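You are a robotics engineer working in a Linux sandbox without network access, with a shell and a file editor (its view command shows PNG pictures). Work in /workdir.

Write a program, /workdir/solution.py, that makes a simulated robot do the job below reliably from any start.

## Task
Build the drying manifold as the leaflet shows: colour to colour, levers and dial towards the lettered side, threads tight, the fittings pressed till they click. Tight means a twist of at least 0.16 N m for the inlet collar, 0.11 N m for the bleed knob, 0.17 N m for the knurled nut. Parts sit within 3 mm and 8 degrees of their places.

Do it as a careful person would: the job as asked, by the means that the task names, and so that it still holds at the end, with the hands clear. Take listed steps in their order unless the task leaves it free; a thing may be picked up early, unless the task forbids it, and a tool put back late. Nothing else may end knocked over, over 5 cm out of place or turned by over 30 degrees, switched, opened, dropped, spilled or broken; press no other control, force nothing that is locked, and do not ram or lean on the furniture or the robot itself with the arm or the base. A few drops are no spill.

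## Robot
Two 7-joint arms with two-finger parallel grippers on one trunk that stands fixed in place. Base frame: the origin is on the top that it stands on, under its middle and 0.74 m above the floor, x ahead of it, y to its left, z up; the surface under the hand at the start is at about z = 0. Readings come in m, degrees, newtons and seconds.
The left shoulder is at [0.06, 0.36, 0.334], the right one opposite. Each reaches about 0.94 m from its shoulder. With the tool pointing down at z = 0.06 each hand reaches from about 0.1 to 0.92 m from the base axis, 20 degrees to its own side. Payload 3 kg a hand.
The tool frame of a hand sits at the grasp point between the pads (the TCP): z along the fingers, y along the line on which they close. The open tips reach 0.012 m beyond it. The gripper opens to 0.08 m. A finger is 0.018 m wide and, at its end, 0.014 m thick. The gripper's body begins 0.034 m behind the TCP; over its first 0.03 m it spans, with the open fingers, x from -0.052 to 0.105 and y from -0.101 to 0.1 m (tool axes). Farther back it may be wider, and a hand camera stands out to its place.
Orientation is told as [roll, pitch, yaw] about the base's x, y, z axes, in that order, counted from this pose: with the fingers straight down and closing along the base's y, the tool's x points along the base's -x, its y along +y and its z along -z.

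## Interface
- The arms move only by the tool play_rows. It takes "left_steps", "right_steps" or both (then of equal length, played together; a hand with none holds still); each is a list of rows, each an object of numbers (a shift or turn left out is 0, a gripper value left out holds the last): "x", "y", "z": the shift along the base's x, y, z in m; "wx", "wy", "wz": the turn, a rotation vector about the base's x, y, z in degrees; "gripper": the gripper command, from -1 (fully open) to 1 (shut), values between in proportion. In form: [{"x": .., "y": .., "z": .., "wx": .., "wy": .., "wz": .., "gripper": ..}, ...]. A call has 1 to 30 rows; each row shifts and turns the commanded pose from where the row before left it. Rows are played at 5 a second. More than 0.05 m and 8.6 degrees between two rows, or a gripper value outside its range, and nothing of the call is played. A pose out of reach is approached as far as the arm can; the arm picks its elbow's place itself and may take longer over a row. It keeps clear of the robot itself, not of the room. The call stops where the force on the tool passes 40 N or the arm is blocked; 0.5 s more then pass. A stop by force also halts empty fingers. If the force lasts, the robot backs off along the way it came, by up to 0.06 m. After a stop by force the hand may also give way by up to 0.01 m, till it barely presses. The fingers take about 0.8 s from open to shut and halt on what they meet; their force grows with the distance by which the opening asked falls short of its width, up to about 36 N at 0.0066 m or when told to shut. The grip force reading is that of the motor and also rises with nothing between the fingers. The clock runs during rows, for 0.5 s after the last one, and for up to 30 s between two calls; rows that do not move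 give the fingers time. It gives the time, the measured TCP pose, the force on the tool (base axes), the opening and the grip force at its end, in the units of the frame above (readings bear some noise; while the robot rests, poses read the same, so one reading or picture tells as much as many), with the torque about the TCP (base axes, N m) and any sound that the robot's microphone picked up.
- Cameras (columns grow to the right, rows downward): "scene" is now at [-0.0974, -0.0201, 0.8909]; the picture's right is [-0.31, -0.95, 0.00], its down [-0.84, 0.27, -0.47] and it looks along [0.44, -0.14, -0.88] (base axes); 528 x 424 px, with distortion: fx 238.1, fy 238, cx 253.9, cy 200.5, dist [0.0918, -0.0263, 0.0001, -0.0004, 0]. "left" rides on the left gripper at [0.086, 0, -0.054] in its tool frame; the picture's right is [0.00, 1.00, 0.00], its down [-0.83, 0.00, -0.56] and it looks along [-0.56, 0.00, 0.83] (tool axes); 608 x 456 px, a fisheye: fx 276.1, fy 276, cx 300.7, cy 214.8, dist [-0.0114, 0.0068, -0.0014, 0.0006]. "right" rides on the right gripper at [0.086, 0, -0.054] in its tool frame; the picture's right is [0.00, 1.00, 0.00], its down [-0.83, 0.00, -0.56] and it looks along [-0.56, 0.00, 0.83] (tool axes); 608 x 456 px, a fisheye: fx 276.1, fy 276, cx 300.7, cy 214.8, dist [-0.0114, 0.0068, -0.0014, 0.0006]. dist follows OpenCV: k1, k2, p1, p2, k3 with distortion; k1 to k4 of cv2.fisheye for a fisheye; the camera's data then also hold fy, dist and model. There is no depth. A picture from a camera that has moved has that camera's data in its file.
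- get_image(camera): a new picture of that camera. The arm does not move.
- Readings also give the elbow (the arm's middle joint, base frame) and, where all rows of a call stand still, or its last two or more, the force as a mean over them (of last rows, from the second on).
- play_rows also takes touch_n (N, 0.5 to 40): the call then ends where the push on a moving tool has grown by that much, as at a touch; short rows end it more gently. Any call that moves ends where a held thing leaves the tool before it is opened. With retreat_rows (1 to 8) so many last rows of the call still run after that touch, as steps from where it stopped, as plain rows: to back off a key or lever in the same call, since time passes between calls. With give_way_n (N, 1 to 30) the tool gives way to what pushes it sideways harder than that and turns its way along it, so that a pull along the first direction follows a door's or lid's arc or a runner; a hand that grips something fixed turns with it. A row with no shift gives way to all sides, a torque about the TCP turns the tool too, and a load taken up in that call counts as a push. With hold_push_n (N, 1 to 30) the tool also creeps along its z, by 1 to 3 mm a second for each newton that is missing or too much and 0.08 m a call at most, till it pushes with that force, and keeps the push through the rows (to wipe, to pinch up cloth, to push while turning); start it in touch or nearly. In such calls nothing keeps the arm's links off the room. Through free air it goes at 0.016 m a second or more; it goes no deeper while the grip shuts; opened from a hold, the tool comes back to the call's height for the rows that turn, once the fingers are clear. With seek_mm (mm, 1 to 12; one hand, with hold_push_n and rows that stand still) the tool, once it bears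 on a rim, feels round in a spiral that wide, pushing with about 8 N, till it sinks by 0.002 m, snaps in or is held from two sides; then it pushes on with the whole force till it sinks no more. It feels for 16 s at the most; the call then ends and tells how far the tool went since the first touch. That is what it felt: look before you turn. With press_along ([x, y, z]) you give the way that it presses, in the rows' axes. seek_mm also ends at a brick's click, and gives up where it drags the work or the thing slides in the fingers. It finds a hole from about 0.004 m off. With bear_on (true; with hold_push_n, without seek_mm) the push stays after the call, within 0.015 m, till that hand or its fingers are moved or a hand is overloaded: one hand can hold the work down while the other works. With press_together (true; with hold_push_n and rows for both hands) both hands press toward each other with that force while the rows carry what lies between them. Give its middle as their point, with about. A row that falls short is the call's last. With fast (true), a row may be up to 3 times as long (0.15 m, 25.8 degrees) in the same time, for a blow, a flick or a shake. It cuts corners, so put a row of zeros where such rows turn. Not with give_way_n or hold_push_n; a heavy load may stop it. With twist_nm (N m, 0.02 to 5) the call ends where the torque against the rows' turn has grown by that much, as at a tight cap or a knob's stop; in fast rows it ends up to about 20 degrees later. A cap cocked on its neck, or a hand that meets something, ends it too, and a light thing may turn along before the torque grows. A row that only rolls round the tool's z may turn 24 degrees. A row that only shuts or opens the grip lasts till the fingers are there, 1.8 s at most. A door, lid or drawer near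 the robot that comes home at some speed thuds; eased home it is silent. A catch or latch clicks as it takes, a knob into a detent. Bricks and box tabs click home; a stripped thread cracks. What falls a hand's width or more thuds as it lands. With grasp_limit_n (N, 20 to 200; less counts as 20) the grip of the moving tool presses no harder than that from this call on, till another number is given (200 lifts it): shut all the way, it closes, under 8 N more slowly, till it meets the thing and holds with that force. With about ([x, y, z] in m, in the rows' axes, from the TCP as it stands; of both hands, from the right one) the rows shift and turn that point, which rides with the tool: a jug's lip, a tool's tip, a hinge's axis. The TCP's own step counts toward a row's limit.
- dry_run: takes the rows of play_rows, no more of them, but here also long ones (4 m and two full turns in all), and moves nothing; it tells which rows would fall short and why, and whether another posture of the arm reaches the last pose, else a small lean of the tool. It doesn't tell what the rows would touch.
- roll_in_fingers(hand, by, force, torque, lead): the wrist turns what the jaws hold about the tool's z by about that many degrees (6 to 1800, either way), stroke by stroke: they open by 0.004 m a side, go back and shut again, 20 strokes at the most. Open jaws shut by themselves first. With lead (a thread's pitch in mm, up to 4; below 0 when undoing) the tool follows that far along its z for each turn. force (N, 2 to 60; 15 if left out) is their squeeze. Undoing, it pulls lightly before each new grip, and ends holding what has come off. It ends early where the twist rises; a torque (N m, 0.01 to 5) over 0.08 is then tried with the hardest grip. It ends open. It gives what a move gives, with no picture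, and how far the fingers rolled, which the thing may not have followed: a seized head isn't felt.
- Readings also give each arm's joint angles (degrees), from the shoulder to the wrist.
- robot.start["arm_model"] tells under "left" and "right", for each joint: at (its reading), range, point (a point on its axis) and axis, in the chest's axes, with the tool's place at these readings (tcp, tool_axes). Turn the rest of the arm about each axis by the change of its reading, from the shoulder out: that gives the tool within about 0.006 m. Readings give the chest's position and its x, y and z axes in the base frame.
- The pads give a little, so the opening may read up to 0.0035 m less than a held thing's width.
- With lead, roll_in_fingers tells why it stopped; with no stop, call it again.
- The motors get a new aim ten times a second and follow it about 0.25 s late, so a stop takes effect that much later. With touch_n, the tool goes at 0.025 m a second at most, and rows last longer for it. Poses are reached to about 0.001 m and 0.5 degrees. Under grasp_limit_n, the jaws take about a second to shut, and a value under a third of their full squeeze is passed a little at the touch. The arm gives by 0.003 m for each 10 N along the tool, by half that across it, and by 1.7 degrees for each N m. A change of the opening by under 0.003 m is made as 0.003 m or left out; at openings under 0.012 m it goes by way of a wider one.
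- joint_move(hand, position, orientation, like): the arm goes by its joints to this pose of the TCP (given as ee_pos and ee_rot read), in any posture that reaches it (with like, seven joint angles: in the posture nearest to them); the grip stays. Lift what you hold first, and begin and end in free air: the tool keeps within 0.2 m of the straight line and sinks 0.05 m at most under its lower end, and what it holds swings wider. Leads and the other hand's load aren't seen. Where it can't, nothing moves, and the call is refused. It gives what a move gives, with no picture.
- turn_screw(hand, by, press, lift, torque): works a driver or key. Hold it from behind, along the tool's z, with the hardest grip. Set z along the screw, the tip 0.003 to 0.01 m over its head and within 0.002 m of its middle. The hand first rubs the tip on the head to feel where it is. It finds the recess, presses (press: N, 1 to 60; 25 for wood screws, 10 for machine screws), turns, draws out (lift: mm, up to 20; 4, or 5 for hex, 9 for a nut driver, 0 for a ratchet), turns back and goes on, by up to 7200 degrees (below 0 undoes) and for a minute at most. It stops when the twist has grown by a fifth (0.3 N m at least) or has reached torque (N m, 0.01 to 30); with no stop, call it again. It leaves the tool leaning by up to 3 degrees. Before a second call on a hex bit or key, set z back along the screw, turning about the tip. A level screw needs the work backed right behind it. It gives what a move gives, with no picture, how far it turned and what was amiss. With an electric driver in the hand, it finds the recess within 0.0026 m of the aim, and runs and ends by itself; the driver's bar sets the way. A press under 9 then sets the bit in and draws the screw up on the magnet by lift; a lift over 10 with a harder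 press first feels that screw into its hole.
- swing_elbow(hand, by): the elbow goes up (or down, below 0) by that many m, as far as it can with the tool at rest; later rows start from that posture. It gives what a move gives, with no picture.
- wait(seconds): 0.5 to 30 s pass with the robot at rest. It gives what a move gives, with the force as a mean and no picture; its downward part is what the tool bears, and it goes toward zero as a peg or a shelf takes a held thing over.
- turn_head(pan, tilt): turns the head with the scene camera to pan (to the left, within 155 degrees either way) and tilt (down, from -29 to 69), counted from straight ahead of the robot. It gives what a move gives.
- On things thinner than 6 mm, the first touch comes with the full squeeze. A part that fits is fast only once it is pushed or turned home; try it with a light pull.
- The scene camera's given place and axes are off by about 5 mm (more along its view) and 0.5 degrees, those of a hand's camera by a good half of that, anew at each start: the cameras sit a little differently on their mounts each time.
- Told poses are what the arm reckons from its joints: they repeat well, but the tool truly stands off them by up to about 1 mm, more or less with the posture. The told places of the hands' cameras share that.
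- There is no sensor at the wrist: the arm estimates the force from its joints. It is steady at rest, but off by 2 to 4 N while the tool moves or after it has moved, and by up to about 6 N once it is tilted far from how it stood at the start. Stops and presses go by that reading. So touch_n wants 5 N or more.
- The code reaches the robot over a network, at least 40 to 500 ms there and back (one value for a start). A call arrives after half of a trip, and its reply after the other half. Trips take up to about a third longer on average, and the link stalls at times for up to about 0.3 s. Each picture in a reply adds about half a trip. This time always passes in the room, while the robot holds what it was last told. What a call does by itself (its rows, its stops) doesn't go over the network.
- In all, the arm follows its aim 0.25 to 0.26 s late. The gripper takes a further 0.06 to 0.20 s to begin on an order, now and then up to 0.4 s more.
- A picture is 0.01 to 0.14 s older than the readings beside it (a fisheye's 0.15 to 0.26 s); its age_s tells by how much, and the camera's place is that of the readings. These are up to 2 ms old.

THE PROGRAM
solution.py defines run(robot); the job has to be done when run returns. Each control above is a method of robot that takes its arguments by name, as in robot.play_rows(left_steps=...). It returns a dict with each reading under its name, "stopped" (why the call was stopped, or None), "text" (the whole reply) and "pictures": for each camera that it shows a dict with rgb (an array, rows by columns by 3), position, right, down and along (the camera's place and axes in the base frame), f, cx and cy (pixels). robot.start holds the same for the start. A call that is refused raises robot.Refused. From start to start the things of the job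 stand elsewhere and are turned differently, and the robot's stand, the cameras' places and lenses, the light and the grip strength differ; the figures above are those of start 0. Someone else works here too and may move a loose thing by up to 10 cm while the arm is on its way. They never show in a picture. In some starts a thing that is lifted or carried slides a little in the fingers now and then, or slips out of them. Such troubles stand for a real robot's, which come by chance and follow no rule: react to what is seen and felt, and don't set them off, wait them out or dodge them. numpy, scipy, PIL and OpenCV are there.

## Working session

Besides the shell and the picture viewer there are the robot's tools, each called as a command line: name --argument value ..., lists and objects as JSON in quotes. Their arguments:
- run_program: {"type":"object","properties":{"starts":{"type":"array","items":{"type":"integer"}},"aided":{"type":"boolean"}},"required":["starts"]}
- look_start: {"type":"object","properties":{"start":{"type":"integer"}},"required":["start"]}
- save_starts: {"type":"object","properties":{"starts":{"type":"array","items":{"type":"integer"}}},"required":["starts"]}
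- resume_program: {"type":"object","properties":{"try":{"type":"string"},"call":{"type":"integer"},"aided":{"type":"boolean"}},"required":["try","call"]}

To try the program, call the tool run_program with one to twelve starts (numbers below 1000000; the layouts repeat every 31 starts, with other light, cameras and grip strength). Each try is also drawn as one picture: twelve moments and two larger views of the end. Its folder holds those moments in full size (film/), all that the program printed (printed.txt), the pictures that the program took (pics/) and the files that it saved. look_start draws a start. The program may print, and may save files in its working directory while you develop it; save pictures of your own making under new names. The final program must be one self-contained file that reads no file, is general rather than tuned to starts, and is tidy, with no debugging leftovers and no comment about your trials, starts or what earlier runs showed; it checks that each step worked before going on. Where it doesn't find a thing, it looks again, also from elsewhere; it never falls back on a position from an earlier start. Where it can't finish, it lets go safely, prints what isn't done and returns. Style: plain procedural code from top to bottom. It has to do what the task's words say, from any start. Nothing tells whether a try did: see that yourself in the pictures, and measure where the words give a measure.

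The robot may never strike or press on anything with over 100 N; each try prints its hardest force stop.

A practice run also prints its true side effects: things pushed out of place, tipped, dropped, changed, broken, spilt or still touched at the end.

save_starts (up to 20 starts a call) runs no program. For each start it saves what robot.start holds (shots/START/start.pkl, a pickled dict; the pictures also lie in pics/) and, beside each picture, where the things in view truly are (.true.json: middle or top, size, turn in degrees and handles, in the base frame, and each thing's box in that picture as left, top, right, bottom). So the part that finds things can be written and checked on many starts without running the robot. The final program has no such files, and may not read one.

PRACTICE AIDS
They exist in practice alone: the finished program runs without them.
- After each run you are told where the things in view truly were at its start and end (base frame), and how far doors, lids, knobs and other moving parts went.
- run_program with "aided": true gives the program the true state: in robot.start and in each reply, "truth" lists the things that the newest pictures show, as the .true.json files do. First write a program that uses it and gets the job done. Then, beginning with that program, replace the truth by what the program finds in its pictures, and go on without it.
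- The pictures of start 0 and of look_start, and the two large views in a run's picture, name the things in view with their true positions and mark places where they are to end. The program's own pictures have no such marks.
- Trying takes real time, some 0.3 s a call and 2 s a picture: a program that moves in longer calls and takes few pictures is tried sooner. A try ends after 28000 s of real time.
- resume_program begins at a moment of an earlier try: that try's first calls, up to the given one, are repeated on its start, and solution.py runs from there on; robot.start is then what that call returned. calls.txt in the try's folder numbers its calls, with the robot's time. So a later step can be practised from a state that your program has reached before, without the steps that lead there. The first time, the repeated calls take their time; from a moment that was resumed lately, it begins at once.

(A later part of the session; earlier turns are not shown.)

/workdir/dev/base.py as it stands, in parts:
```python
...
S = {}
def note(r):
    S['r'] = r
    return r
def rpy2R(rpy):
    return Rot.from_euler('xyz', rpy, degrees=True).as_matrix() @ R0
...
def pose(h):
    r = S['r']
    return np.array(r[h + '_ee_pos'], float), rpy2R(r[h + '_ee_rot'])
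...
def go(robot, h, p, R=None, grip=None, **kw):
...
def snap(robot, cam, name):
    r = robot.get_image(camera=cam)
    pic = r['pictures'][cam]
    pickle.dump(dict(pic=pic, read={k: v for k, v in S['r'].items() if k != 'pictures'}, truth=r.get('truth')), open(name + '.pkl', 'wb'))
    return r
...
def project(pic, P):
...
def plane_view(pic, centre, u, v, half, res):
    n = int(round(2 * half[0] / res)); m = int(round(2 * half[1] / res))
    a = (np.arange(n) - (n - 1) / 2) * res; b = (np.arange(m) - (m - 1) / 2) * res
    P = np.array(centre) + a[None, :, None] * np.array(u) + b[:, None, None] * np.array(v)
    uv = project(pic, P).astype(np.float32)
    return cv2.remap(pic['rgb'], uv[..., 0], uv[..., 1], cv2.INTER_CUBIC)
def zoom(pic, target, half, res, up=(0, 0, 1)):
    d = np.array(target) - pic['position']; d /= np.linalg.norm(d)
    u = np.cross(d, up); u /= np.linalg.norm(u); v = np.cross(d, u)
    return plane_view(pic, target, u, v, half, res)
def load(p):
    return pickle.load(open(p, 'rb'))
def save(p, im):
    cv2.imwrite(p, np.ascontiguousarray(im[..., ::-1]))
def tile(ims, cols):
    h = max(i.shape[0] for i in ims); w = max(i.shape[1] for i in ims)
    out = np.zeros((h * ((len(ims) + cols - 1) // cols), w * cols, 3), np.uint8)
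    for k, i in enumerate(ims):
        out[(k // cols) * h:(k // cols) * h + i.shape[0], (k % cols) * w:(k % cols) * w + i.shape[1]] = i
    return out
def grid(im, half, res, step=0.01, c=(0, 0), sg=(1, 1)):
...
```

```bash
cd /workdir; cat > dev/cal0.py <<'E'
import sys; sys.path.insert(0,'/workdir/dev')
from base import *
from scipy.optimize import least_squares
from scipy.ndimage import map_coordinates
D='runs/006_start1/'
pics=[load(D+f'cal{k}.pkl')['pic'] for k in range(9)]+[load(f'runs/005_start1/{n}.pkl')['pic'] for n in ('top0','top1','top2','front0','front1')]
def corr(pic,c):
    M=np.stack([pic['right'],pic['down'],pic['along']])
    q=dict(pic); q['position']=pic['position']+c[:3]@M
    M2=Rot.from_rotvec(c[3:]).as_matrix().T@M
    q['right'],q['down'],q['along']=M2
    return q
def ringpts(b):
    a=np.linspace(0,2*np.pi,36,endpoint=False)
    x,y,z,yaw,r,pitch=b
    c,s=np.cos(yaw),np.sin(yaw)
    C=np.array([[x-s*k*pitch,y+c*k*pitch,z] for k in np.arange(6)-2.5])
    N=np.stack([np.cos(a),np.sin(a),0*a],-1)
    return (C[:,None]+r*N).reshape(-1,3),np.tile(N,(6,1))
def search(pic,P,N,w):
    uv=project(pic,P); n=project(pic,P+1e-4*N)-uv
    T=np.cross(N,[0,0,1]); t=project(pic,P+1e-4*T)-uv; t/=np.linalg.norm(t,axis=1)[:,None]
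    n-=t*(n*t).sum(1)[:,None]; n/=np.linalg.norm(n,axis=1)[:,None]
    s=np.arange(-w,w+.01,.25)
    q=uv[:,None]+s[None,:,None]*n[:,None]
    im=pic['rgb'].astype(np.float32)
    v=cv2.remap(im,q[...,0].astype(np.float32),q[...,1].astype(np.float32),cv2.INTER_CUBIC)
    g=np.linalg.norm(v[:,6:]-v[:,:-6],axis=2); ss=s[3:-3]
    # outside must be orange
    o=v[:,6:]; g=g*(o[...,0]>1.3*o[...,1])
    g2=np.maximum(g-0.6*g.max(1)[:,None],0)*(abs(ss[None]-ss[g.argmax(1)][:,None])<2)
    off=(g2*ss).sum(1)/(g2.sum(1)+1e-9)
    ok=(g.max(1)>20)&(uv[:,1]<285)&(uv[:,1]>5)&(np.hypot(uv[:,0]-300,uv[:,1]-215)<270)
    return uv+off[:,None]*n,n,ok
x=np.array([0,0,0,0,0,0,0.367,0.02,0.045,0,0.0148,0.048])
for w in (7,5,3,2.5,2.5):
    P,N=ringpts(x[6:]); obs=[search(corr(p,x[:6]),P,N,w) for p in pics]
    def res(x,sp=False):
        P,N=ringpts(x[6:])
        r=[((project(corr(p,x[:6]),P)-u)*n).sum(1)[ok] for p,(u,n,ok) in zip(pics,obs)]
        return r if sp else np.concatenate(r)
    x=least_squares(res,x,loss='cauchy',f_scale=0.5,x_scale=1e-3).x
    print(np.round(x*1000,2),[round(float(np.median(abs(r))),2) for r in res(x,True)])
np.save('dev/cal1_left.npy',x[:6])
E
python3 dev/cal0.py
cat >> dev/base.py <<'E'
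def corr(pic,c):
    M=np.stack([pic['right'],pic['down'],pic['along']])
    q=dict(pic); q['position']=pic['position']+c[:3]@M
    M2=Rot.from_rotvec(c[3:]).as_matrix().T@M
    q['right'],q['down'],q['along']=M2
    return q
E
cat > /tmp/t.py <<'E'
import sys; sys.path.insert(0,'/workdir/dev')
from base import *
D='runs/006_start1/'
c=np.load('dev/cal1_left.npy')
ims=[]
H=(0.04,0.04);res=0.00017
for n,t in (('v0',[0.268,0.12,0.019]),('v1',[0.268,0.12,0.019]),('v2',[0.295,0.212,0.019]),('v3',[0.389,0.31,0.04]),('v4',[0.389,0.31,0.04]),('v5',[0.478,0.225,0.03]),('v6',[0.55,0.305,0.03]),('v9',[0.43,0.135,0.05])):
    p=corr(load(D+f'{n}.pkl')['pic'],c)
    ims.append(grid(zoom(p,t,H,res,(1,0,0) if n in('v0','v2') else (0,0,1)),H,res,0.01,sg=(1,-1)))
save('/tmp/a.png',tile(ims,4))
ims=[]
for n,t in (('w0',[0.455,-0.18,0.018]),('w1',[0.42,-0.274,0.04]),('w2',[0.42,-0.274,0.04]),('w3',[0.496,-0.226,0.022]),('w4',[0.338,-0.222,0.035]),('w6',[0.192,-0.196,0.019]),('w7',[0.192,-0.196,0.019]),('w5',[0.365,-0.2,0.025])):
    p=load(D+f'{n}.pkl')['pic']
    ims.append(grid(zoom(p,t,H,res,(1,0,0) if n in('w0','w5','w7') else (0,0,1)),H,res,0.01,sg=(1,-1)))
save('/tmp/b.png',tile(ims,4))
E
python3 /tmp/t.py
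```

```text
[-1.8800e+00  2.6100e+00 -5.9100e+00 -2.6000e+00  1.1600e+00  5.5900e+00
  3.6757e+02  2.0570e+01  4.8660e+01  2.7000e-01  1.4840e+01  4.8250e+01] [0.76, 0.34, 0.3, 0.29, 0.29, 0.24, 0.4, 0.21, 0.42, 0.27, 0.33, 0.75, 0.41, 0.37]
[ -1.98   2.47  -5.81  -3.32   1.67   4.87 367.59  20.6   48.6    1.24
  15.02  48.22] [0.71, 0.31, 0.27, 0.29, 0.25, 0.19, 0.19, 0.18, 0.41, 0.23, 0.27, 0.88, 0.22, 0.35]
[ -1.99   2.45  -5.8   -3.38   1.75   4.61 367.6   20.6   48.6    1.51
  15.02  48.22] [0.71, 0.33, 0.27, 0.28, 0.24, 0.18, 0.19, 0.18, 0.41, 0.24, 0.26, 0.87, 0.2, 0.27]
[ -1.98   2.48  -5.82  -3.23   1.7    4.7  367.59  20.59  48.61   1.41
  15.02  48.22] [0.7, 0.31, 0.28, 0.28, 0.25, 0.19, 0.2, 0.19, 0.4, 0.23, 0.27, 0.83, 0.21, 0.28]
[ -1.99   2.47  -5.81  -3.3    1.73   4.66 367.59  20.59  48.6    1.45
  15.02  48.22] [0.7, 0.32, 0.28, 0.28, 0.24, 0.19, 0.19, 0.19, 0.41, 0.24, 0.26, 0.85, 0.2, 0.29]
```

View /tmp/a.png

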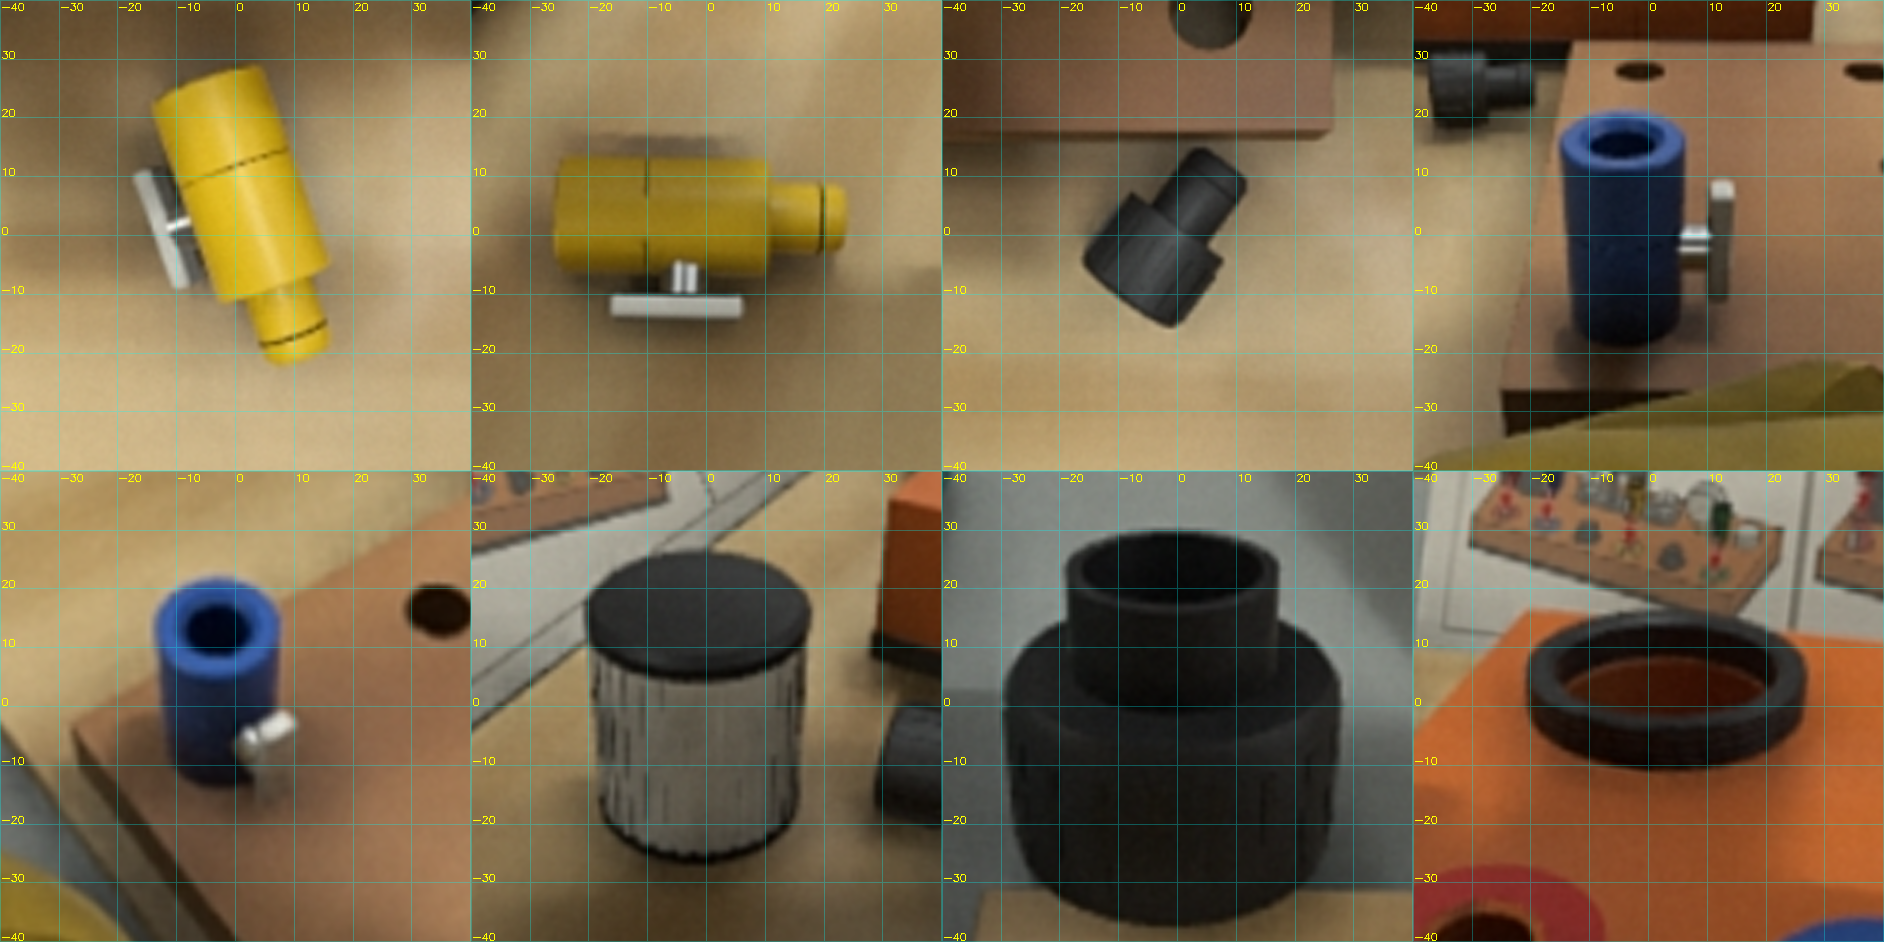

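View /tmp/b.png

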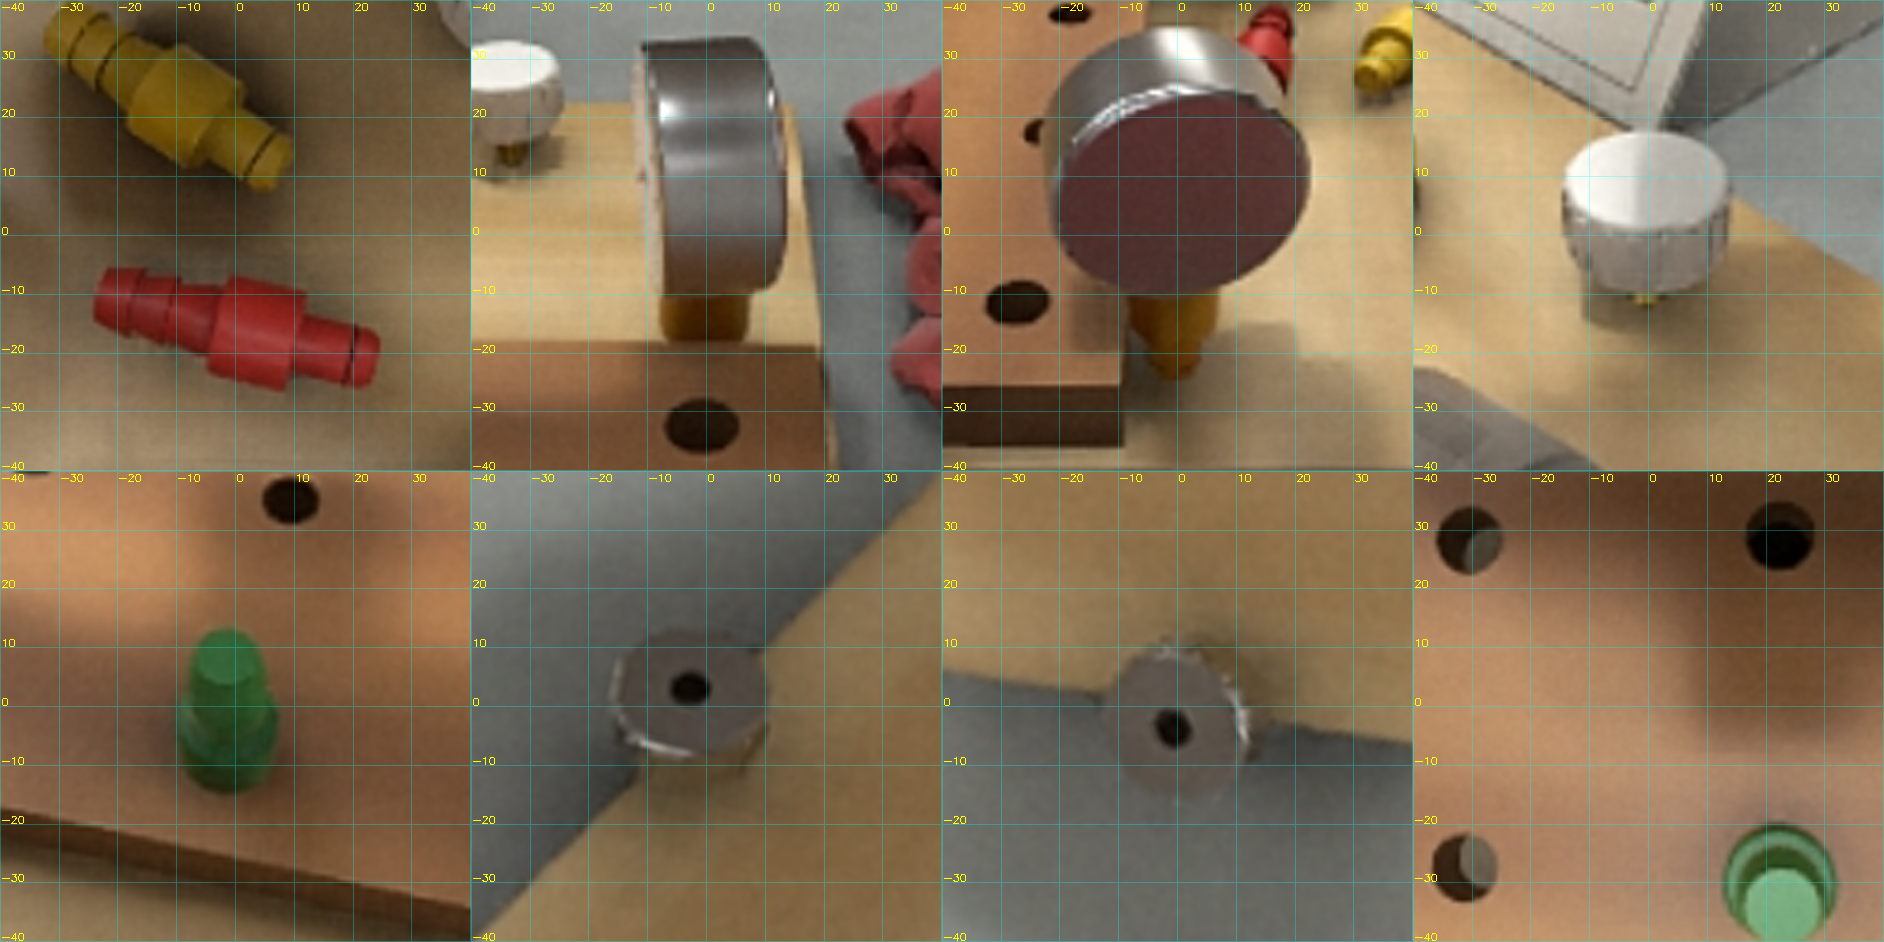

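```bash
cd /workdir
cat >> dev/base.py <<'E'
def unit(v):
    v = np.asarray(v, float); return v / np.linalg.norm(v)
def frame(z, x):
    z = unit(z); x = unit(np.asarray(x, float) - z * np.dot(x, z)); return np.stack([x, np.cross(z, x), z], 1)
def fk(m, q):
    R = np.eye(3); t = np.zeros(3); pts = []; axs = []
    for a, p, q0, qi in zip(m['axis'], m['point'], m['at'], q):
        a = np.array(a); p = np.array(p)
        pts.append(R @ p + t); axs.append(R @ a)
        Q = cv2.Rodrigues(unit(a) * np.radians(qi - q0))[0]
        t = R @ (p - Q @ p) + t; R = R @ Q
    c = np.array(S['r']['chest position'])
    return R @ m['tcp'] + t + c, R @ np.array(m['tool_axes']).T, np.array(pts) + c, np.array(axs)
def ik(m, p, R, q, rest, n=60):
    q = np.array(q, float); lo, hi = np.array(m['range']).T
    for i in range(n):
        P, Q, pts, axs = fk(m, q)
        e = np.r_[p - P, 0.3 * cv2.Rodrigues(R @ Q.T)[0].ravel()]
        J = np.vstack([np.cross(axs, P - pts).T, 0.3 * axs.T])
        Ji = J.T @ np.linalg.inv(J @ J.T + 1e-4 * np.eye(6))
        dq = np.degrees(Ji @ e) + (0.2 if i < n - 10 else 0) * (np.eye(7) - Ji @ J) @ ((rest - q) * [0, 0, 1, 0, 0.3, 0, 0])
        q = np.clip(q + dq * min(1, 20 / abs(dq).max()), lo + 3, hi - 3)
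    return q, np.linalg.norm(e)
def via(robot, h, p, R, turn=None, grip=None, **kw):
    """rows with an explicit way round: turn = extra spin about base z in degrees"""
    p0, Rn = pose(h)
    if turn:
        Rm = Rot.from_rotvec([0, 0, turn], degrees=True).as_matrix() @ Rn
        go(robot, h, p0, Rm)
    return go(robot, h, p, R, grip=grip, **kw)
def hold(robot, h, n=2, grip=None, **kw):
    rows = [dict() for _ in range(n)]
    rows[0] = dict(x=0.0) if grip is None else dict(gripper=grip)
    return note(robot.play_rows(**{h + '_steps': rows}, **kw))
def opening(w):
    return 1 - 2 * w / 0.08
def say(tag, h):
    r = S['r']
    skip = ('text', 'truth', 'pictures', 'chest position', 'chest axes', 'head pan, tilt', 't')
    ex = {k: v for k, v in r.items() if k not in skip and not k.startswith(('left', 'right')) and v is not None}
    print(tag, h, r[h + '_ee_pos'], r[h + '_ee_rot'], 'F', r[h + '_ft_force'], 'M', r[h + '_moment'], 'w', r[h + '_width'], r[h + '_grasp_force'], 'q', r[h + '_joint angles'], ex)
def truth(name):
    for t in S['r'].get('truth') or []:
        if t['name'] == name: print('   truth', t['name'], t['centre'], t['yaw'], t['tilt'], t['foot_top_z'])
E
cat > solution.py <<'E'
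import sys
sys.path.insert(0, '/workdir/dev')
from base import *
def run(robot):
    t0 = time.time()
    note(robot.start)
    go(robot, 'left', [0.35, 0.2, 0.3], rpy2R([0,0,0]))
    go(robot, 'right', [0.35, -0.3, 0.3], rpy2R([0,0,0]))
    a = np.array([np.cos(np.radians(19)), np.sin(np.radians(19)), 0])
    tip = np.array([0.2692, 0.1166, 0.019]) - 0.024 * a
    R = frame([0,0,-1], -a); p = tip + 0.003 * a; p[2] = 0.0225
    go(robot, 'left', p + [0,0,0.06], R, grip=opening(0.03))
    go(robot, 'left', p, R); say('down', 'left')
    hold(robot, 'left', 1, grip=1); say('shut', 'left')
    go(robot, 'left', p + [0,0,0.15], R); hold(robot, 'left'); say('up', 'left'); snap(robot, 'left', 'a0'); truth('yellow valve')
    H = np.array([0.3, 0.0, 0.22])
    a = unit([0,-1,1]); RA = frame([0,-1,-1], -a)
    go(robot, 'left', H, RA); say('present', 'left')
    tip = H - 0.003 * a + 0.0035 * RA[:, 2]
    RB = frame(-a, [-1,0,0])
    go(robot, 'right', tip + 0.10 * a, RB, grip=opening(0.034)); hold(robot, 'right'); say('near', 'right')
    snap(robot, 'right', 'b0'); snap(robot, 'left', 'a1'); truth('yellow valve')
    p0, _ = pose('right'); d = tip + 0.02 * a - p0
    print(robot.dry_run(right_steps=[dict(x=d[0], y=d[1], z=d[2])])['text'])
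    go(robot, 'right', tip + 0.042 * a, RB); hold(robot, 'right'); say('at', 'right'); print(tip + 0.042 * a)
    snap(robot, 'right', 'b1'); snap(robot, 'left', 'a2'); snap(robot, 'scene', 's0')
    hold(robot, 'right', 1, grip=1); say('shut', 'right'); say('shut', 'left')
    hold(robot, 'left', 1, grip=opening(0.03)); say('open', 'left'); truth('yellow valve')
    go(robot, 'left', H - 0.06 * RA[:, 2] - 0.02 * a); snap(robot, 'left', 'a3')
    go(robot, 'left', [0.35, 0.35, 0.3], rpy2R([0,0,0]))
    port = np.array([0.367, -0.004, 0.049])
    R = rpy2R([0,0,0])
    go(robot, 'right', port + [0,0,0.12], R)
    go(robot, 'right', port + [0,0,0.05], R); hold(robot, 'right'); say('hover', 'right'); snap(robot, 'right', 'b2'); truth('yellow valve')
    go(robot, 'right', port + [0.0015,0,0.043], R)
    hold(robot, 'right', 10, hold_push_n=12, seek_mm=5); say('seek', 'right'); print(S['r']['text']); truth('yellow valve')
    snap(robot, 'right', 'b3')
    hold(robot, 'right', 10, hold_push_n=28); say('push', 'right'); truth('yellow valve')
    hold(robot, 'right', 1, grip=opening(0.034))
    go(robot, 'right', port + [0,0,0.1], R); hold(robot, 'right'); snap(robot, 'right', 'b4'); truth('yellow valve')
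    print(time.time() - t0)
E
```

```text
(no output)
```

run_program --starts '[1]' --aided true

```text
start 1: the program ran to its end; ended at 42 s after 36 calls; force stops 0; side effects: none; picture: runs/007_start1/film.png
truly, at the start (base frame, m): manifold block middle [0.405, 0.02, 0.04], turned -90.0 degrees; pleated filter middle [0.478, 0.225, 0.03], turned -90.0 degrees; hanging eye middle [0.26, -0.054, 0.037], turned 177.0 degrees; inlet collar middle [0.55, 0.305, 0.03], turned -94.0 degrees; knurled nut middle [0.192, -0.196, 0.019], turned -31.0 degrees; knurled nut middle [0.139, -0.099, 0.01], turned 159.0 degrees; bleed knob middle [0.496, -0.226, 0.022], turned 118.0 degrees; pressure gauge middle [0.42, -0.274, 0.042], turned -170.0 degrees; blanking stopper middle [0.295, 0.212, 0.019], turned -126.0 degrees; blanking stopper middle [0.436, 0.206, 0.019], turned -82.0 degrees; red valve middle [0.308, 0.013, 0.017], turned 24.0 degrees; blue valve middle [0.389, 0.31, 0.036], turned -90.0 degrees; yellow valve middle [0.268, 0.12, 0.017], turned 109.0 degrees; green valve middle [0.501, 0.043, 0.017], turned -109.0 degrees; red hose tail middle [0.44, -0.181, 0.017], turned 167.0 degrees; blue hose tail middle [0.338, -0.308, 0.009], turned 178.0 degrees
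truly, at the end (base frame, m): manifold block middle [0.405, 0.02, 0.04], turned -90.0 degrees; pleated filter middle [0.478, 0.225, 0.03], turned -90.0 degrees; hanging eye middle [0.26, -0.054, 0.037], turned 177.0 degrees; inlet collar middle [0.55, 0.305, 0.03], turned -94.0 degrees; knurled nut middle [0.192, -0.196, 0.019], turned -31.0 degrees; knurled nut middle [0.139, -0.099, 0.01], turned 159.0 degrees; bleed knob middle [0.496, -0.226, 0.022], turned 118.0 degrees; pressure gauge middle [0.42, -0.274, 0.042], turned -170.0 degrees; blanking stopper middle [0.295, 0.212, 0.019], turned -126.0 degrees; blanking stopper middle [0.436, 0.206, 0.019], turned -82.0 degrees; red valve middle [0.308, 0.013, 0.017], turned 24.0 degrees; blue valve middle [0.389, 0.31, 0.036], turned -90.0 degrees; yellow valve middle [0.371, -0.006, 0.06], turned 70.0 degrees; green valve middle [0.501, 0.043, 0.017], turned -109.0 degrees; red hose tail middle [0.441, -0.181, 0.017], turned 167.0 degrees; blue hose tail middle [0.338, -0.308, 0.009], turned 178.0 degrees
4.8, -89.4] F [0.0, 1.4, -1.9] M [0.17, -0.1, -0.07] w 0.0104 41.5 q [120.5, -36.7, -73.8, 168.0, 14.1, -9.4, -64.3] {}
open left [0.3005, 0.0002, 0.22] [-0.5, -44.8, -89.4] F [0.3, 2.2, -0.6] M [-0.02, -0.07, -0.03] w 0.0302 0.0 q [120.5, -36.7, -73.9, 168.0, 14.0, -9.4, -64.3] {}
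   truth yellow valve [0.304, -0.018, 0.231] 62.0 46 [0.204, 0.258]
hover right [0.3669, -0.0035, 0.0995] [0.1, 0.0, 0.0] F [-0.5, 0.1, -0.1] M [-0.06, -0.17, 0.04] w 0.0191 42.3 q [42.0, 13.0, 6.7, 143.2, -3.6, 23.9, 51.8] {}
   truth yellow valve [0.371, -0.005, 0.081] 70.0 1 [0.057, 0.105]
seek right [0.3677, -0.0042, 0.0828] [-0.1, 0.5, 0.1] F [0.7, 0.6, 1.7] M [-0.21, -0.15, 0.1] w 0.0191 42.0 q [41.9, 15.7, 6.5, 142.6, -3.9, 22.2, 51.7] {'stopped': 'stopped in row 10 (right hand): it sank and bears again, or is held from two sides; the commanded pose is now the measured one', 'the right tool went since the first touch': [-0.0012, -0.0006, -0.0078], 'stopped in row 10 (right hand)': 'it sank and bears again, or is held from two sides; the commanded pose is now the measured one'}
t: 35.6
left_ee_pos: [0.3505, 0.3509, 0.2994]
left_ee_rot: [-0.2, -0.1, -0.2]
left_ft_force: [0.4, 0.4, 0.5]
left_mean force: [0.49, 0.1, 0.42]
left_moment: [0.09, 0.02, 0.06]
left_width: 0.0302
left_grasp_force: 0.1
left_joint angles: [-35.0, -56.6, 35.1, 162.9, 30.7, 70.9, -25.0]
left_elbow: [-0.0981, 0.1911, 0.5641]
right_ee_pos: [0.3677, -0.0042, 0.0828]
right_ee_rot: [-0.1, 0.5, 0.1]
right_ft_force: [0.7, 0.6, 1.7]
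right_mean force: [-1.48, -0.25, 7.37]
right_moment: [-0.21, -0.15, 0.1]
right_width: 0.0191
right_grasp_force: 42.0
right_joint angles: [41.9, 15.7, 6.5, 142.6, -3.9, 22.2, 51.7]
right_elbow: [0.1761, -0.243, 0.616]
right joints allow a turn about the tool's z of: [110.0, -300.0]
the right tool went since the first touch: [-0.0012, -0.0006, -0.0078]
chest position: [0.0, 0.0, 0.334]
chest axes: [[1.0, 0.0, 0.0], [0.0, 1.0, 0.0], [0.0, 0.0, 1.0]]
head pan, tilt: [-4.8, 64.5]
stopped in row 10 (right hand): it sank and bears again, or is held from two sides; the commanded pose is now the measured one
   truth yellow valve [0.371, -0.006, 0.064] 70.0 1 [0.04, 0.089]
push right [0.3677, -0.0042, 0.0786] [-0.3, 0.4, 0.0] F [-6.9, -5.8, 27.2] M [-0.45, -0.02, 0.18] w 0.0191 42.4 q [42.2, 16.5, 6.2, 142.3, -4.4, 21.9, 52.3] {'heard': 'snap'}
   truth yellow valve [0.371, -0.005, 0.06] 70.0 1 [0.036, 0.084]
   truth yellow valve [0.371, -0.006, 0.06] 70.0 1 [0.036, 0.085]
32.72078204154968
```

```bash
cd /workdir; head -20 runs/007_start1/printed.txt | cut -c1-260; cat > dev/mp.py <<'E'
import sys; sys.path.insert(0,'/workdir/dev')
from base import *
D=sys.argv[1]
ims=[load(f'{D}/{n}.pkl')['pic']['rgb'] for n in sys.argv[2:]]
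ims=[np.ascontiguousarray(i[::-1,::-1][40:420,70:540] if i.shape[1]==608 else i[20:400,30:500]) for i in ims]
save('/tmp/a.png',tile(ims,4))
E
python3 dev/mp.py runs/007_start1 a0 b0 a1 b1 a2 s0 b2 b4
```

```text
down left [0.2492, 0.1094, 0.0226] [-0.1, 0.0, 18.9] F [-0.1, 0.4, 0.5] M [0.05, 0.03, -0.04] w 0.0302 0.2 q [42.4, 16.5, -1.6, 163.9, -49.0, -0.7, 108.8] {}
shut left [0.2495, 0.1091, 0.0225] [-0.1, 0.0, 18.9] F [-0.2, 0.3, 0.0] M [0.01, -0.03, -0.01] w 0.0104 42.0 q [42.0, 16.4, -1.3, 163.9, -48.7, -0.6, 108.5] {}
up left [0.2492, 0.11, 0.1727] [-0.1, 0.0, 18.9] F [0.3, -0.8, -0.8] M [0.07, 0.0, -0.06] w 0.0104 42.0 q [23.7, -28.0, 36.4, 169.8, 28.0, 36.6, 52.5] {}
   truth yellow valve [0.267, 0.12, 0.168] 109.0 90 [0.154, 0.182]
present left [0.3003, 0.0009, 0.2205] [-0.5, -44.8, -89.3] F [0.2, 2.2, -0.7] M [-0.02, -0.11, -0.02] w 0.0104 42.3 q [120.2, -36.8, -73.6, 168.1, 14.1, -9.4, -64.2] {}
near right [0.2998, -0.0713, 0.2864] [45.0, -0.2, 0.2] F [-0.3, -1.2, -0.9] M [0.01, -0.2, -0.02] w 0.0338 0.1 q [52.2, -37.9, -7.1, 169.3, 63.7, 28.8, -7.5] {}
   truth yellow valve [0.304, -0.017, 0.232] 62.0 45 [0.205, 0.259]
every row is in reach
at right [0.3003, -0.0304, 0.2449] [45.0, 0.3, -0.2] F [-1.1, -0.3, 1.7] M [-0.2, -0.25, -0.09] w 0.0338 0.1 q [62.1, -23.4, -9.3, 162.9, 84.4, 22.1, -23.5] {}
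[ 0.3        -0.03005204  0.24510229]
shut right [0.3003, -0.0303, 0.2451] [45.1, 0.3, -0.2] F [-1.1, 0.1, 2.4] M [-0.29, -0.27, -0.11] w 0.0191 42.3 q [62.1, -23.4, -9.3, 162.9, 84.4, 22.1, -23.6] {}
shut left [0.3005, 0.0001, 0.22] [-0.5, -44.8, -89.4] F [0.0, 1.4, -1.9] M [0.17, -0.1, -0.07] w 0.0104 41.5 q [120.5, -36.7, -73.8, 168.0, 14.1, -9.4, -64.3] {}
open left [0.3005, 0.0002, 0.22] [-0.5, -44.8, -89.4] F [0.3, 2.2, -0.6] M [-0.02, -0.07, -0.03] w 0.0302 0.0 q [120.5, -36.7, -73.9, 168.0, 14.0, -9.4, -64.3] {}
   truth yellow valve [0.304, -0.018, 0.231] 62.0 46 [0.204, 0.258]
hover right [0.3669, -0.0035, 0.0995] [0.1, 0.0, 0.0] F [-0.5, 0.1, -0.1] M [-0.06, -0.17, 0.04] w 0.0191 42.3 q [42.0, 13.0, 6.7, 143.2, -3.6, 23.9, 51.8] {}
   truth yellow valve [0.371, -0.005, 0.081] 70.0 1 [0.057, 0.105]
seek right [0.3677, -0.0042, 0.0828] [-0.1, 0.5, 0.1] F [0.7, 0.6, 1.7] M [-0.21, -0.15, 0.1] w 0.0191 42.0 q [41.9, 15.7, 6.5, 142.6, -3.9, 22.2, 51.7] {'stopped': 'stopped in row 10 (right hand): it sank and bears again, or is held from two sides; the comman
t: 35.6
left_ee_pos: [0.3505, 0.3509, 0.2994]
left_ee_rot: [-0.2, -0.1, -0.2]
```

View /tmp/a.png

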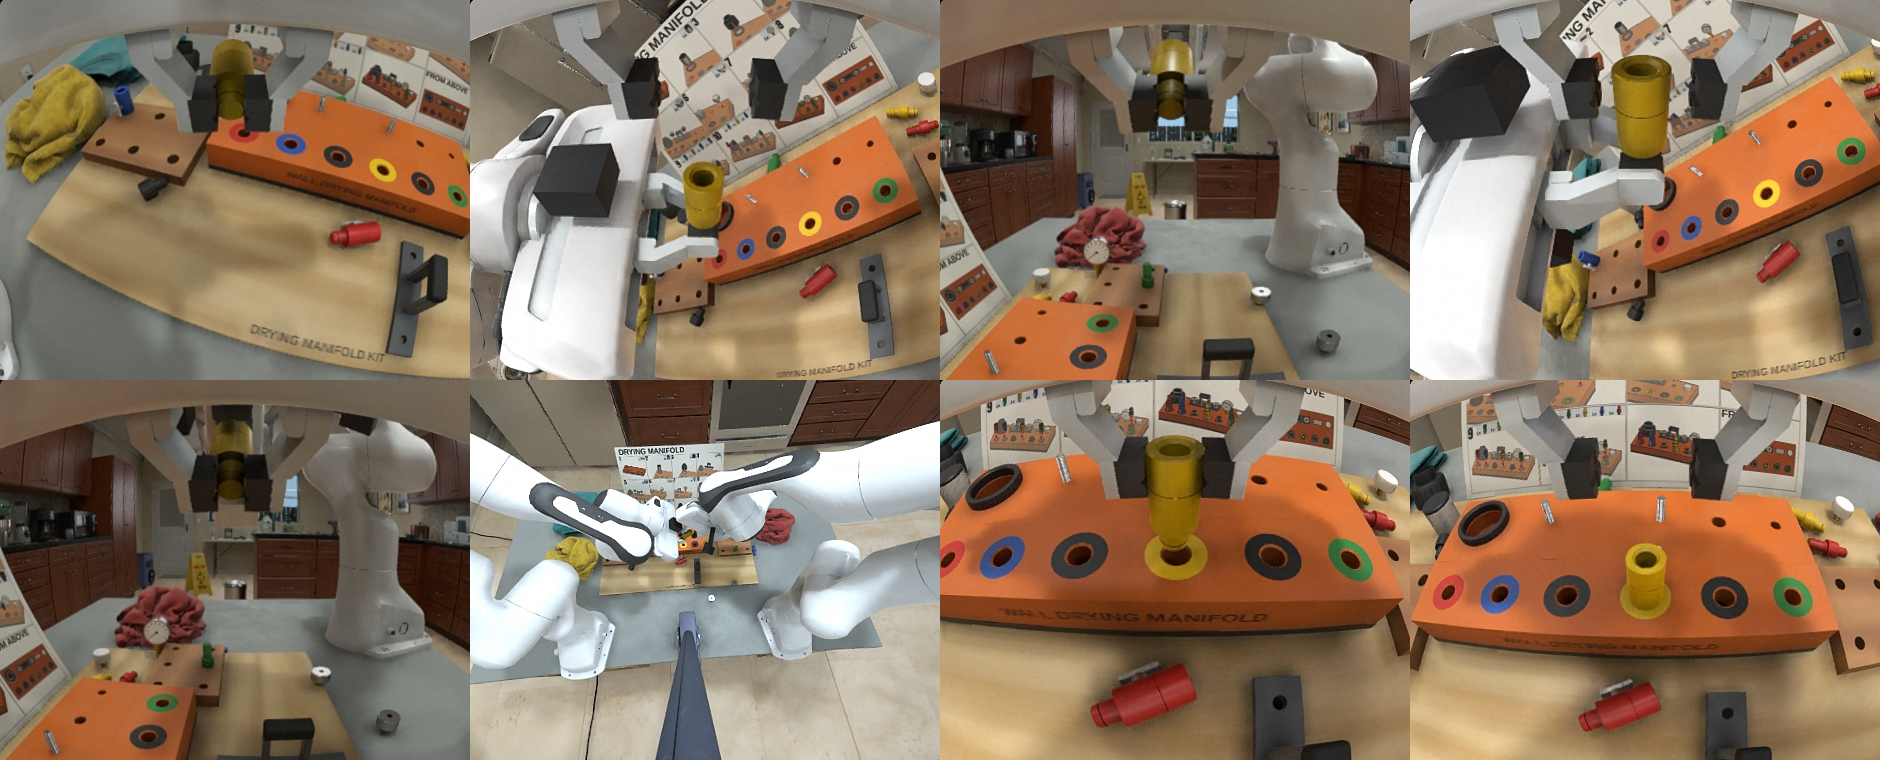

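```bash
cd /workdir; cat > /tmp/t.py <<'E'
import sys; sys.path.insert(0,'/workdir/dev')
from base import *
D='runs/006_start1/'
c=np.load('dev/cal1_left.npy')
ims=[]
H=(0.03,0.03);res=0.00014
B=np.array([0.4056,0.0206,0])
p0=corr(load('runs/005_start1/top0.pkl')['pic'],c);p1=corr(load('runs/005_start1/top1.pkl')['pic'],c);p2=corr(load('runs/005_start1/top2.pkl')['pic'],c)
for p,t in ((p0,[0.026,0.113,0.0566]),(p1,[0.026,0.052,0.0696]),(p1,[0.026,-0.036,0.0696]),(p2,[0.026,-0.1,0.0486])):
    ims.append(grid(plane_view(p,B+t,[0,-1,0],[-1,0,0],H,res),H,res,0.01,(t[1],t[0]),(-1,-1)))
H2=(0.06,0.03)
p=corr(load(D+'v8.pkl')['pic'],c)
a=np.radians(-3);u=np.array([np.cos(a),np.sin(a),0]);v=np.array([u[1],-u[0],0])
i1=grid(plane_view(p,[0.2606,-0.0534,0.013],u,v,H2,res),H2,res,0.01)
p=corr(load(D+'v7.pkl')['pic'],c)
i2=grid(plane_view(p,[0.2606,-0.0534,0.039],u,[0,0,-1],H2,res),H2,res,0.01,(0,0.03),(1,-1))
save('/tmp/a.png',tile([np.hstack(ims),np.hstack([i1,i2])],1))
E
python3 /tmp/t.py
```

```text
(no output)
```

View /tmp/a.png

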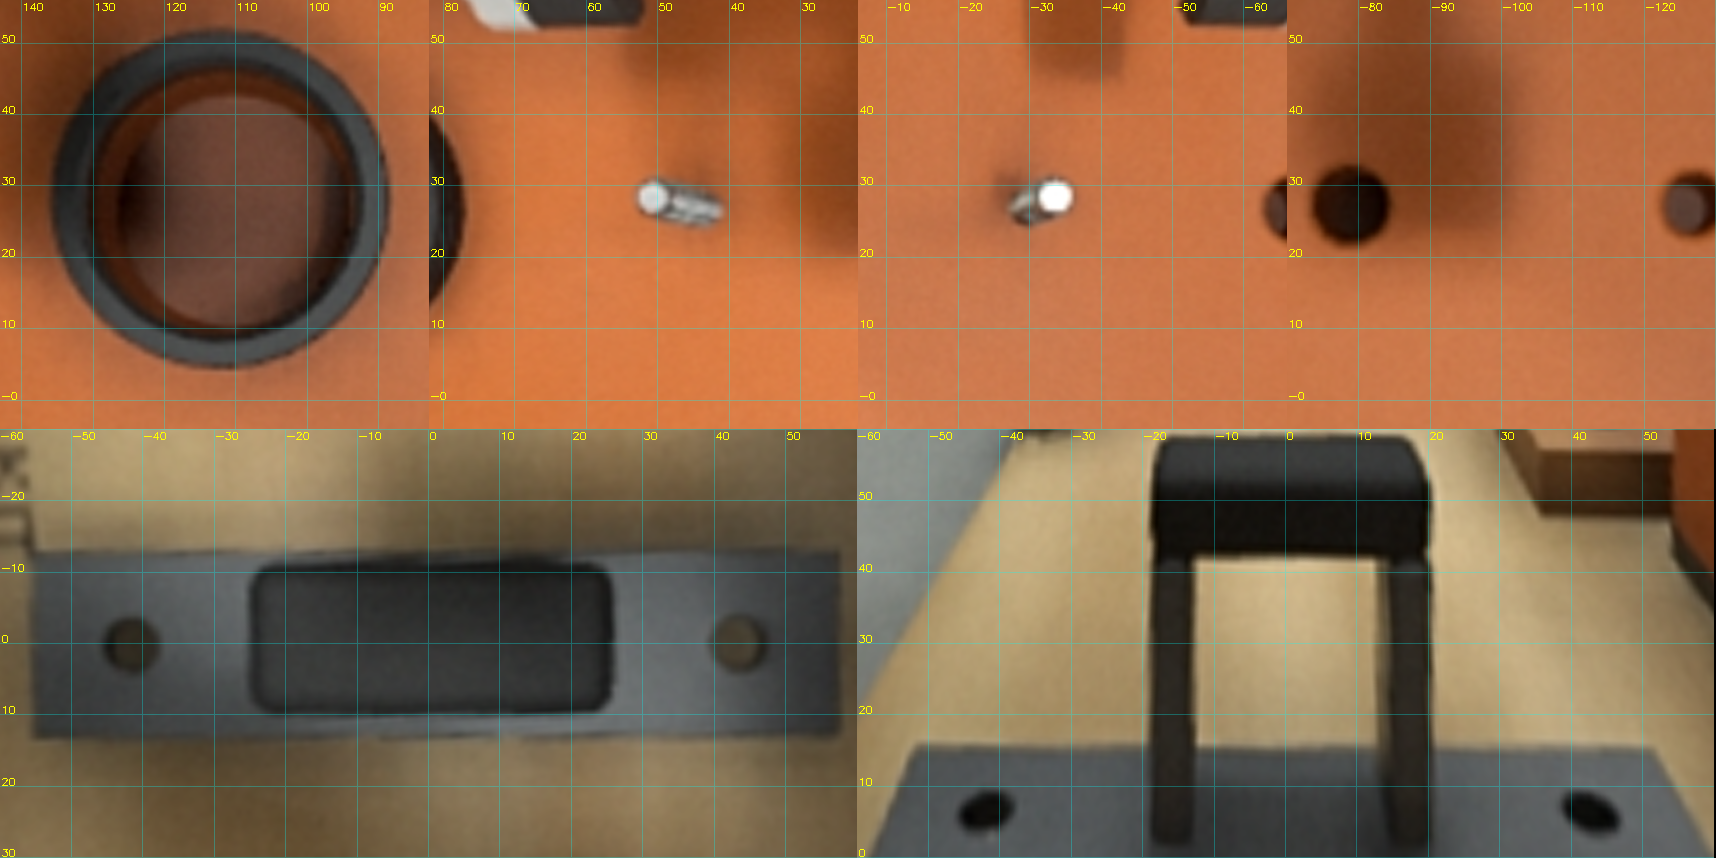

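```bash
cd /workdir
cat > solution.py <<'E'
import sys
sys.path.insert(0, '/workdir/dev')
from base import *
def pick(robot, h, p, yaw, w):
    R = rpy2R([0,0,yaw]); p = np.array(p)
    p0, _ = pose(h); go(robot, h, [p0[0], p0[1], 0.2])
    go(robot, h, [p[0], p[1], 0.2], R, grip=opening(w))
    go(robot, h, p, R)
    hold(robot, h, 1, grip=1); say('shut', h)
    go(robot, h, [p[0], p[1], 0.2], R)
def over(robot, h, p, yaw):
    R = rpy2R([0,0,yaw])
    go(robot, h, [p[0], p[1], 0.2], R); go(robot, h, p, R)
def leave(robot, h, w):
    hold(robot, h, 1, grip=opening(w))
    p0, _ = pose(h); go(robot, h, [p0[0], p0[1], 0.17]); hold(robot, h)
def run(robot):
    note(robot.start)
    go(robot, 'left', [0.4, 0.1, 0.3], rpy2R([0,0,0]))
    go(robot, 'right', [0.35, -0.55, 0.3], rpy2R([0,0,0]))
    h = 'left'
    pick(robot, h, [0.45,0.03,0.047], 0, 0.055)
    over(robot, h, [0.433,-0.068,0.057+0.038+0.003], 0); hold(robot, h); snap(robot, h, 'f0')
    go(robot, h, [0.433,-0.068,0.062], touch_n=6); say('filter', h); truth('pleated filter')
    leave(robot, h, 0.05); snap(robot, h, 'f1'); truth('pleated filter')
    pick(robot, h, [0.473,0.105,0.009+0.024], 0, 0.075)
    over(robot, h, [0.433,-0.068,0.11], 0)
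    go(robot, h, [0.433,-0.068,0.066], touch_n=6); say('collar', h); truth('inlet collar'); hold(robot, h); snap(robot, h, 'c0')
    for i in range(3):
        note(robot.roll_in_fingers(hand=h, by=90, torque=0.25, lead=2)); say('roll', h); truth('inlet collar')
    note(robot.roll_in_fingers(hand=h, by=1200, torque=0.25, lead=2)); say('roll', h); truth('inlet collar'); print(S['r']['t'])
    leave(robot, h, 0.075); snap(robot, h, 'c1'); truth('inlet collar')
    go(robot, 'left', [0.35, 0.4, 0.3], rpy2R([0,0,0]))
    h = 'right'
    pick(robot, h, [0.267,-0.129,0.058], 55, 0.04)
    over(robot, h, [0.433,-0.172,0.07+0.049+0.003], 90); hold(robot, h); snap(robot, h, 'e0'); truth('hanging eye')
    go(robot, h, [0.433,-0.172,0.095], touch_n=6); say('eye', h); truth('hanging eye')
    leave(robot, h, 0.04); snap(robot, h, 'e1'); truth('hanging eye')
    pick(robot, h, [0.235,-0.221,0.009+0.021], 0, 0.04)
    over(robot, h, [0.433,-0.214,0.07+0.021+0.003], 90); hold(robot, h); snap(robot, h, 'n0'); truth('knurled nut')
    hold(robot, h, 10, hold_push_n=8, seek_mm=3); say('seek', h); truth('knurled nut')
    p0, _ = pose(h); go(robot, h, p0, rpy2R([0,0,120])); say('back', h)
    for i in range(4):
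        note(robot.roll_in_fingers(hand=h, by=60, torque=0.25, lead=1)); say('roll', h); truth('knurled nut'); print(S['r']['t'])
        p0, _ = pose(h); go(robot, h, p0, rpy2R([0,0,120]))
    leave(robot, h, 0.04); snap(robot, h, 'n1'); truth('knurled nut')
    pick(robot, h, [0.338,-0.474,0.039], 0, 0.045)
    over(robot, h, [0.433,-0.304,0.049+0.026+0.003], 0); hold(robot, h); snap(robot, h, 'k0'); truth('bleed knob')
    hold(robot, h, 10, hold_push_n=8, seek_mm=3); say('seek', h); truth('bleed knob')
    note(robot.roll_in_fingers(hand=h, by=1400, torque=0.17, lead=1)); say('roll', h); truth('bleed knob'); print(S['r']['t'])
    leave(robot, h, 0.045); snap(robot, h, 'k1'); truth('bleed knob')
E
sed -i "s/'q', r\[h + '_joint angles'\], ex)/{k[:30]: v for k, v in ex.items() if not k.startswith('stopped in')})/" dev/base.py
```

```text
(no output)
```

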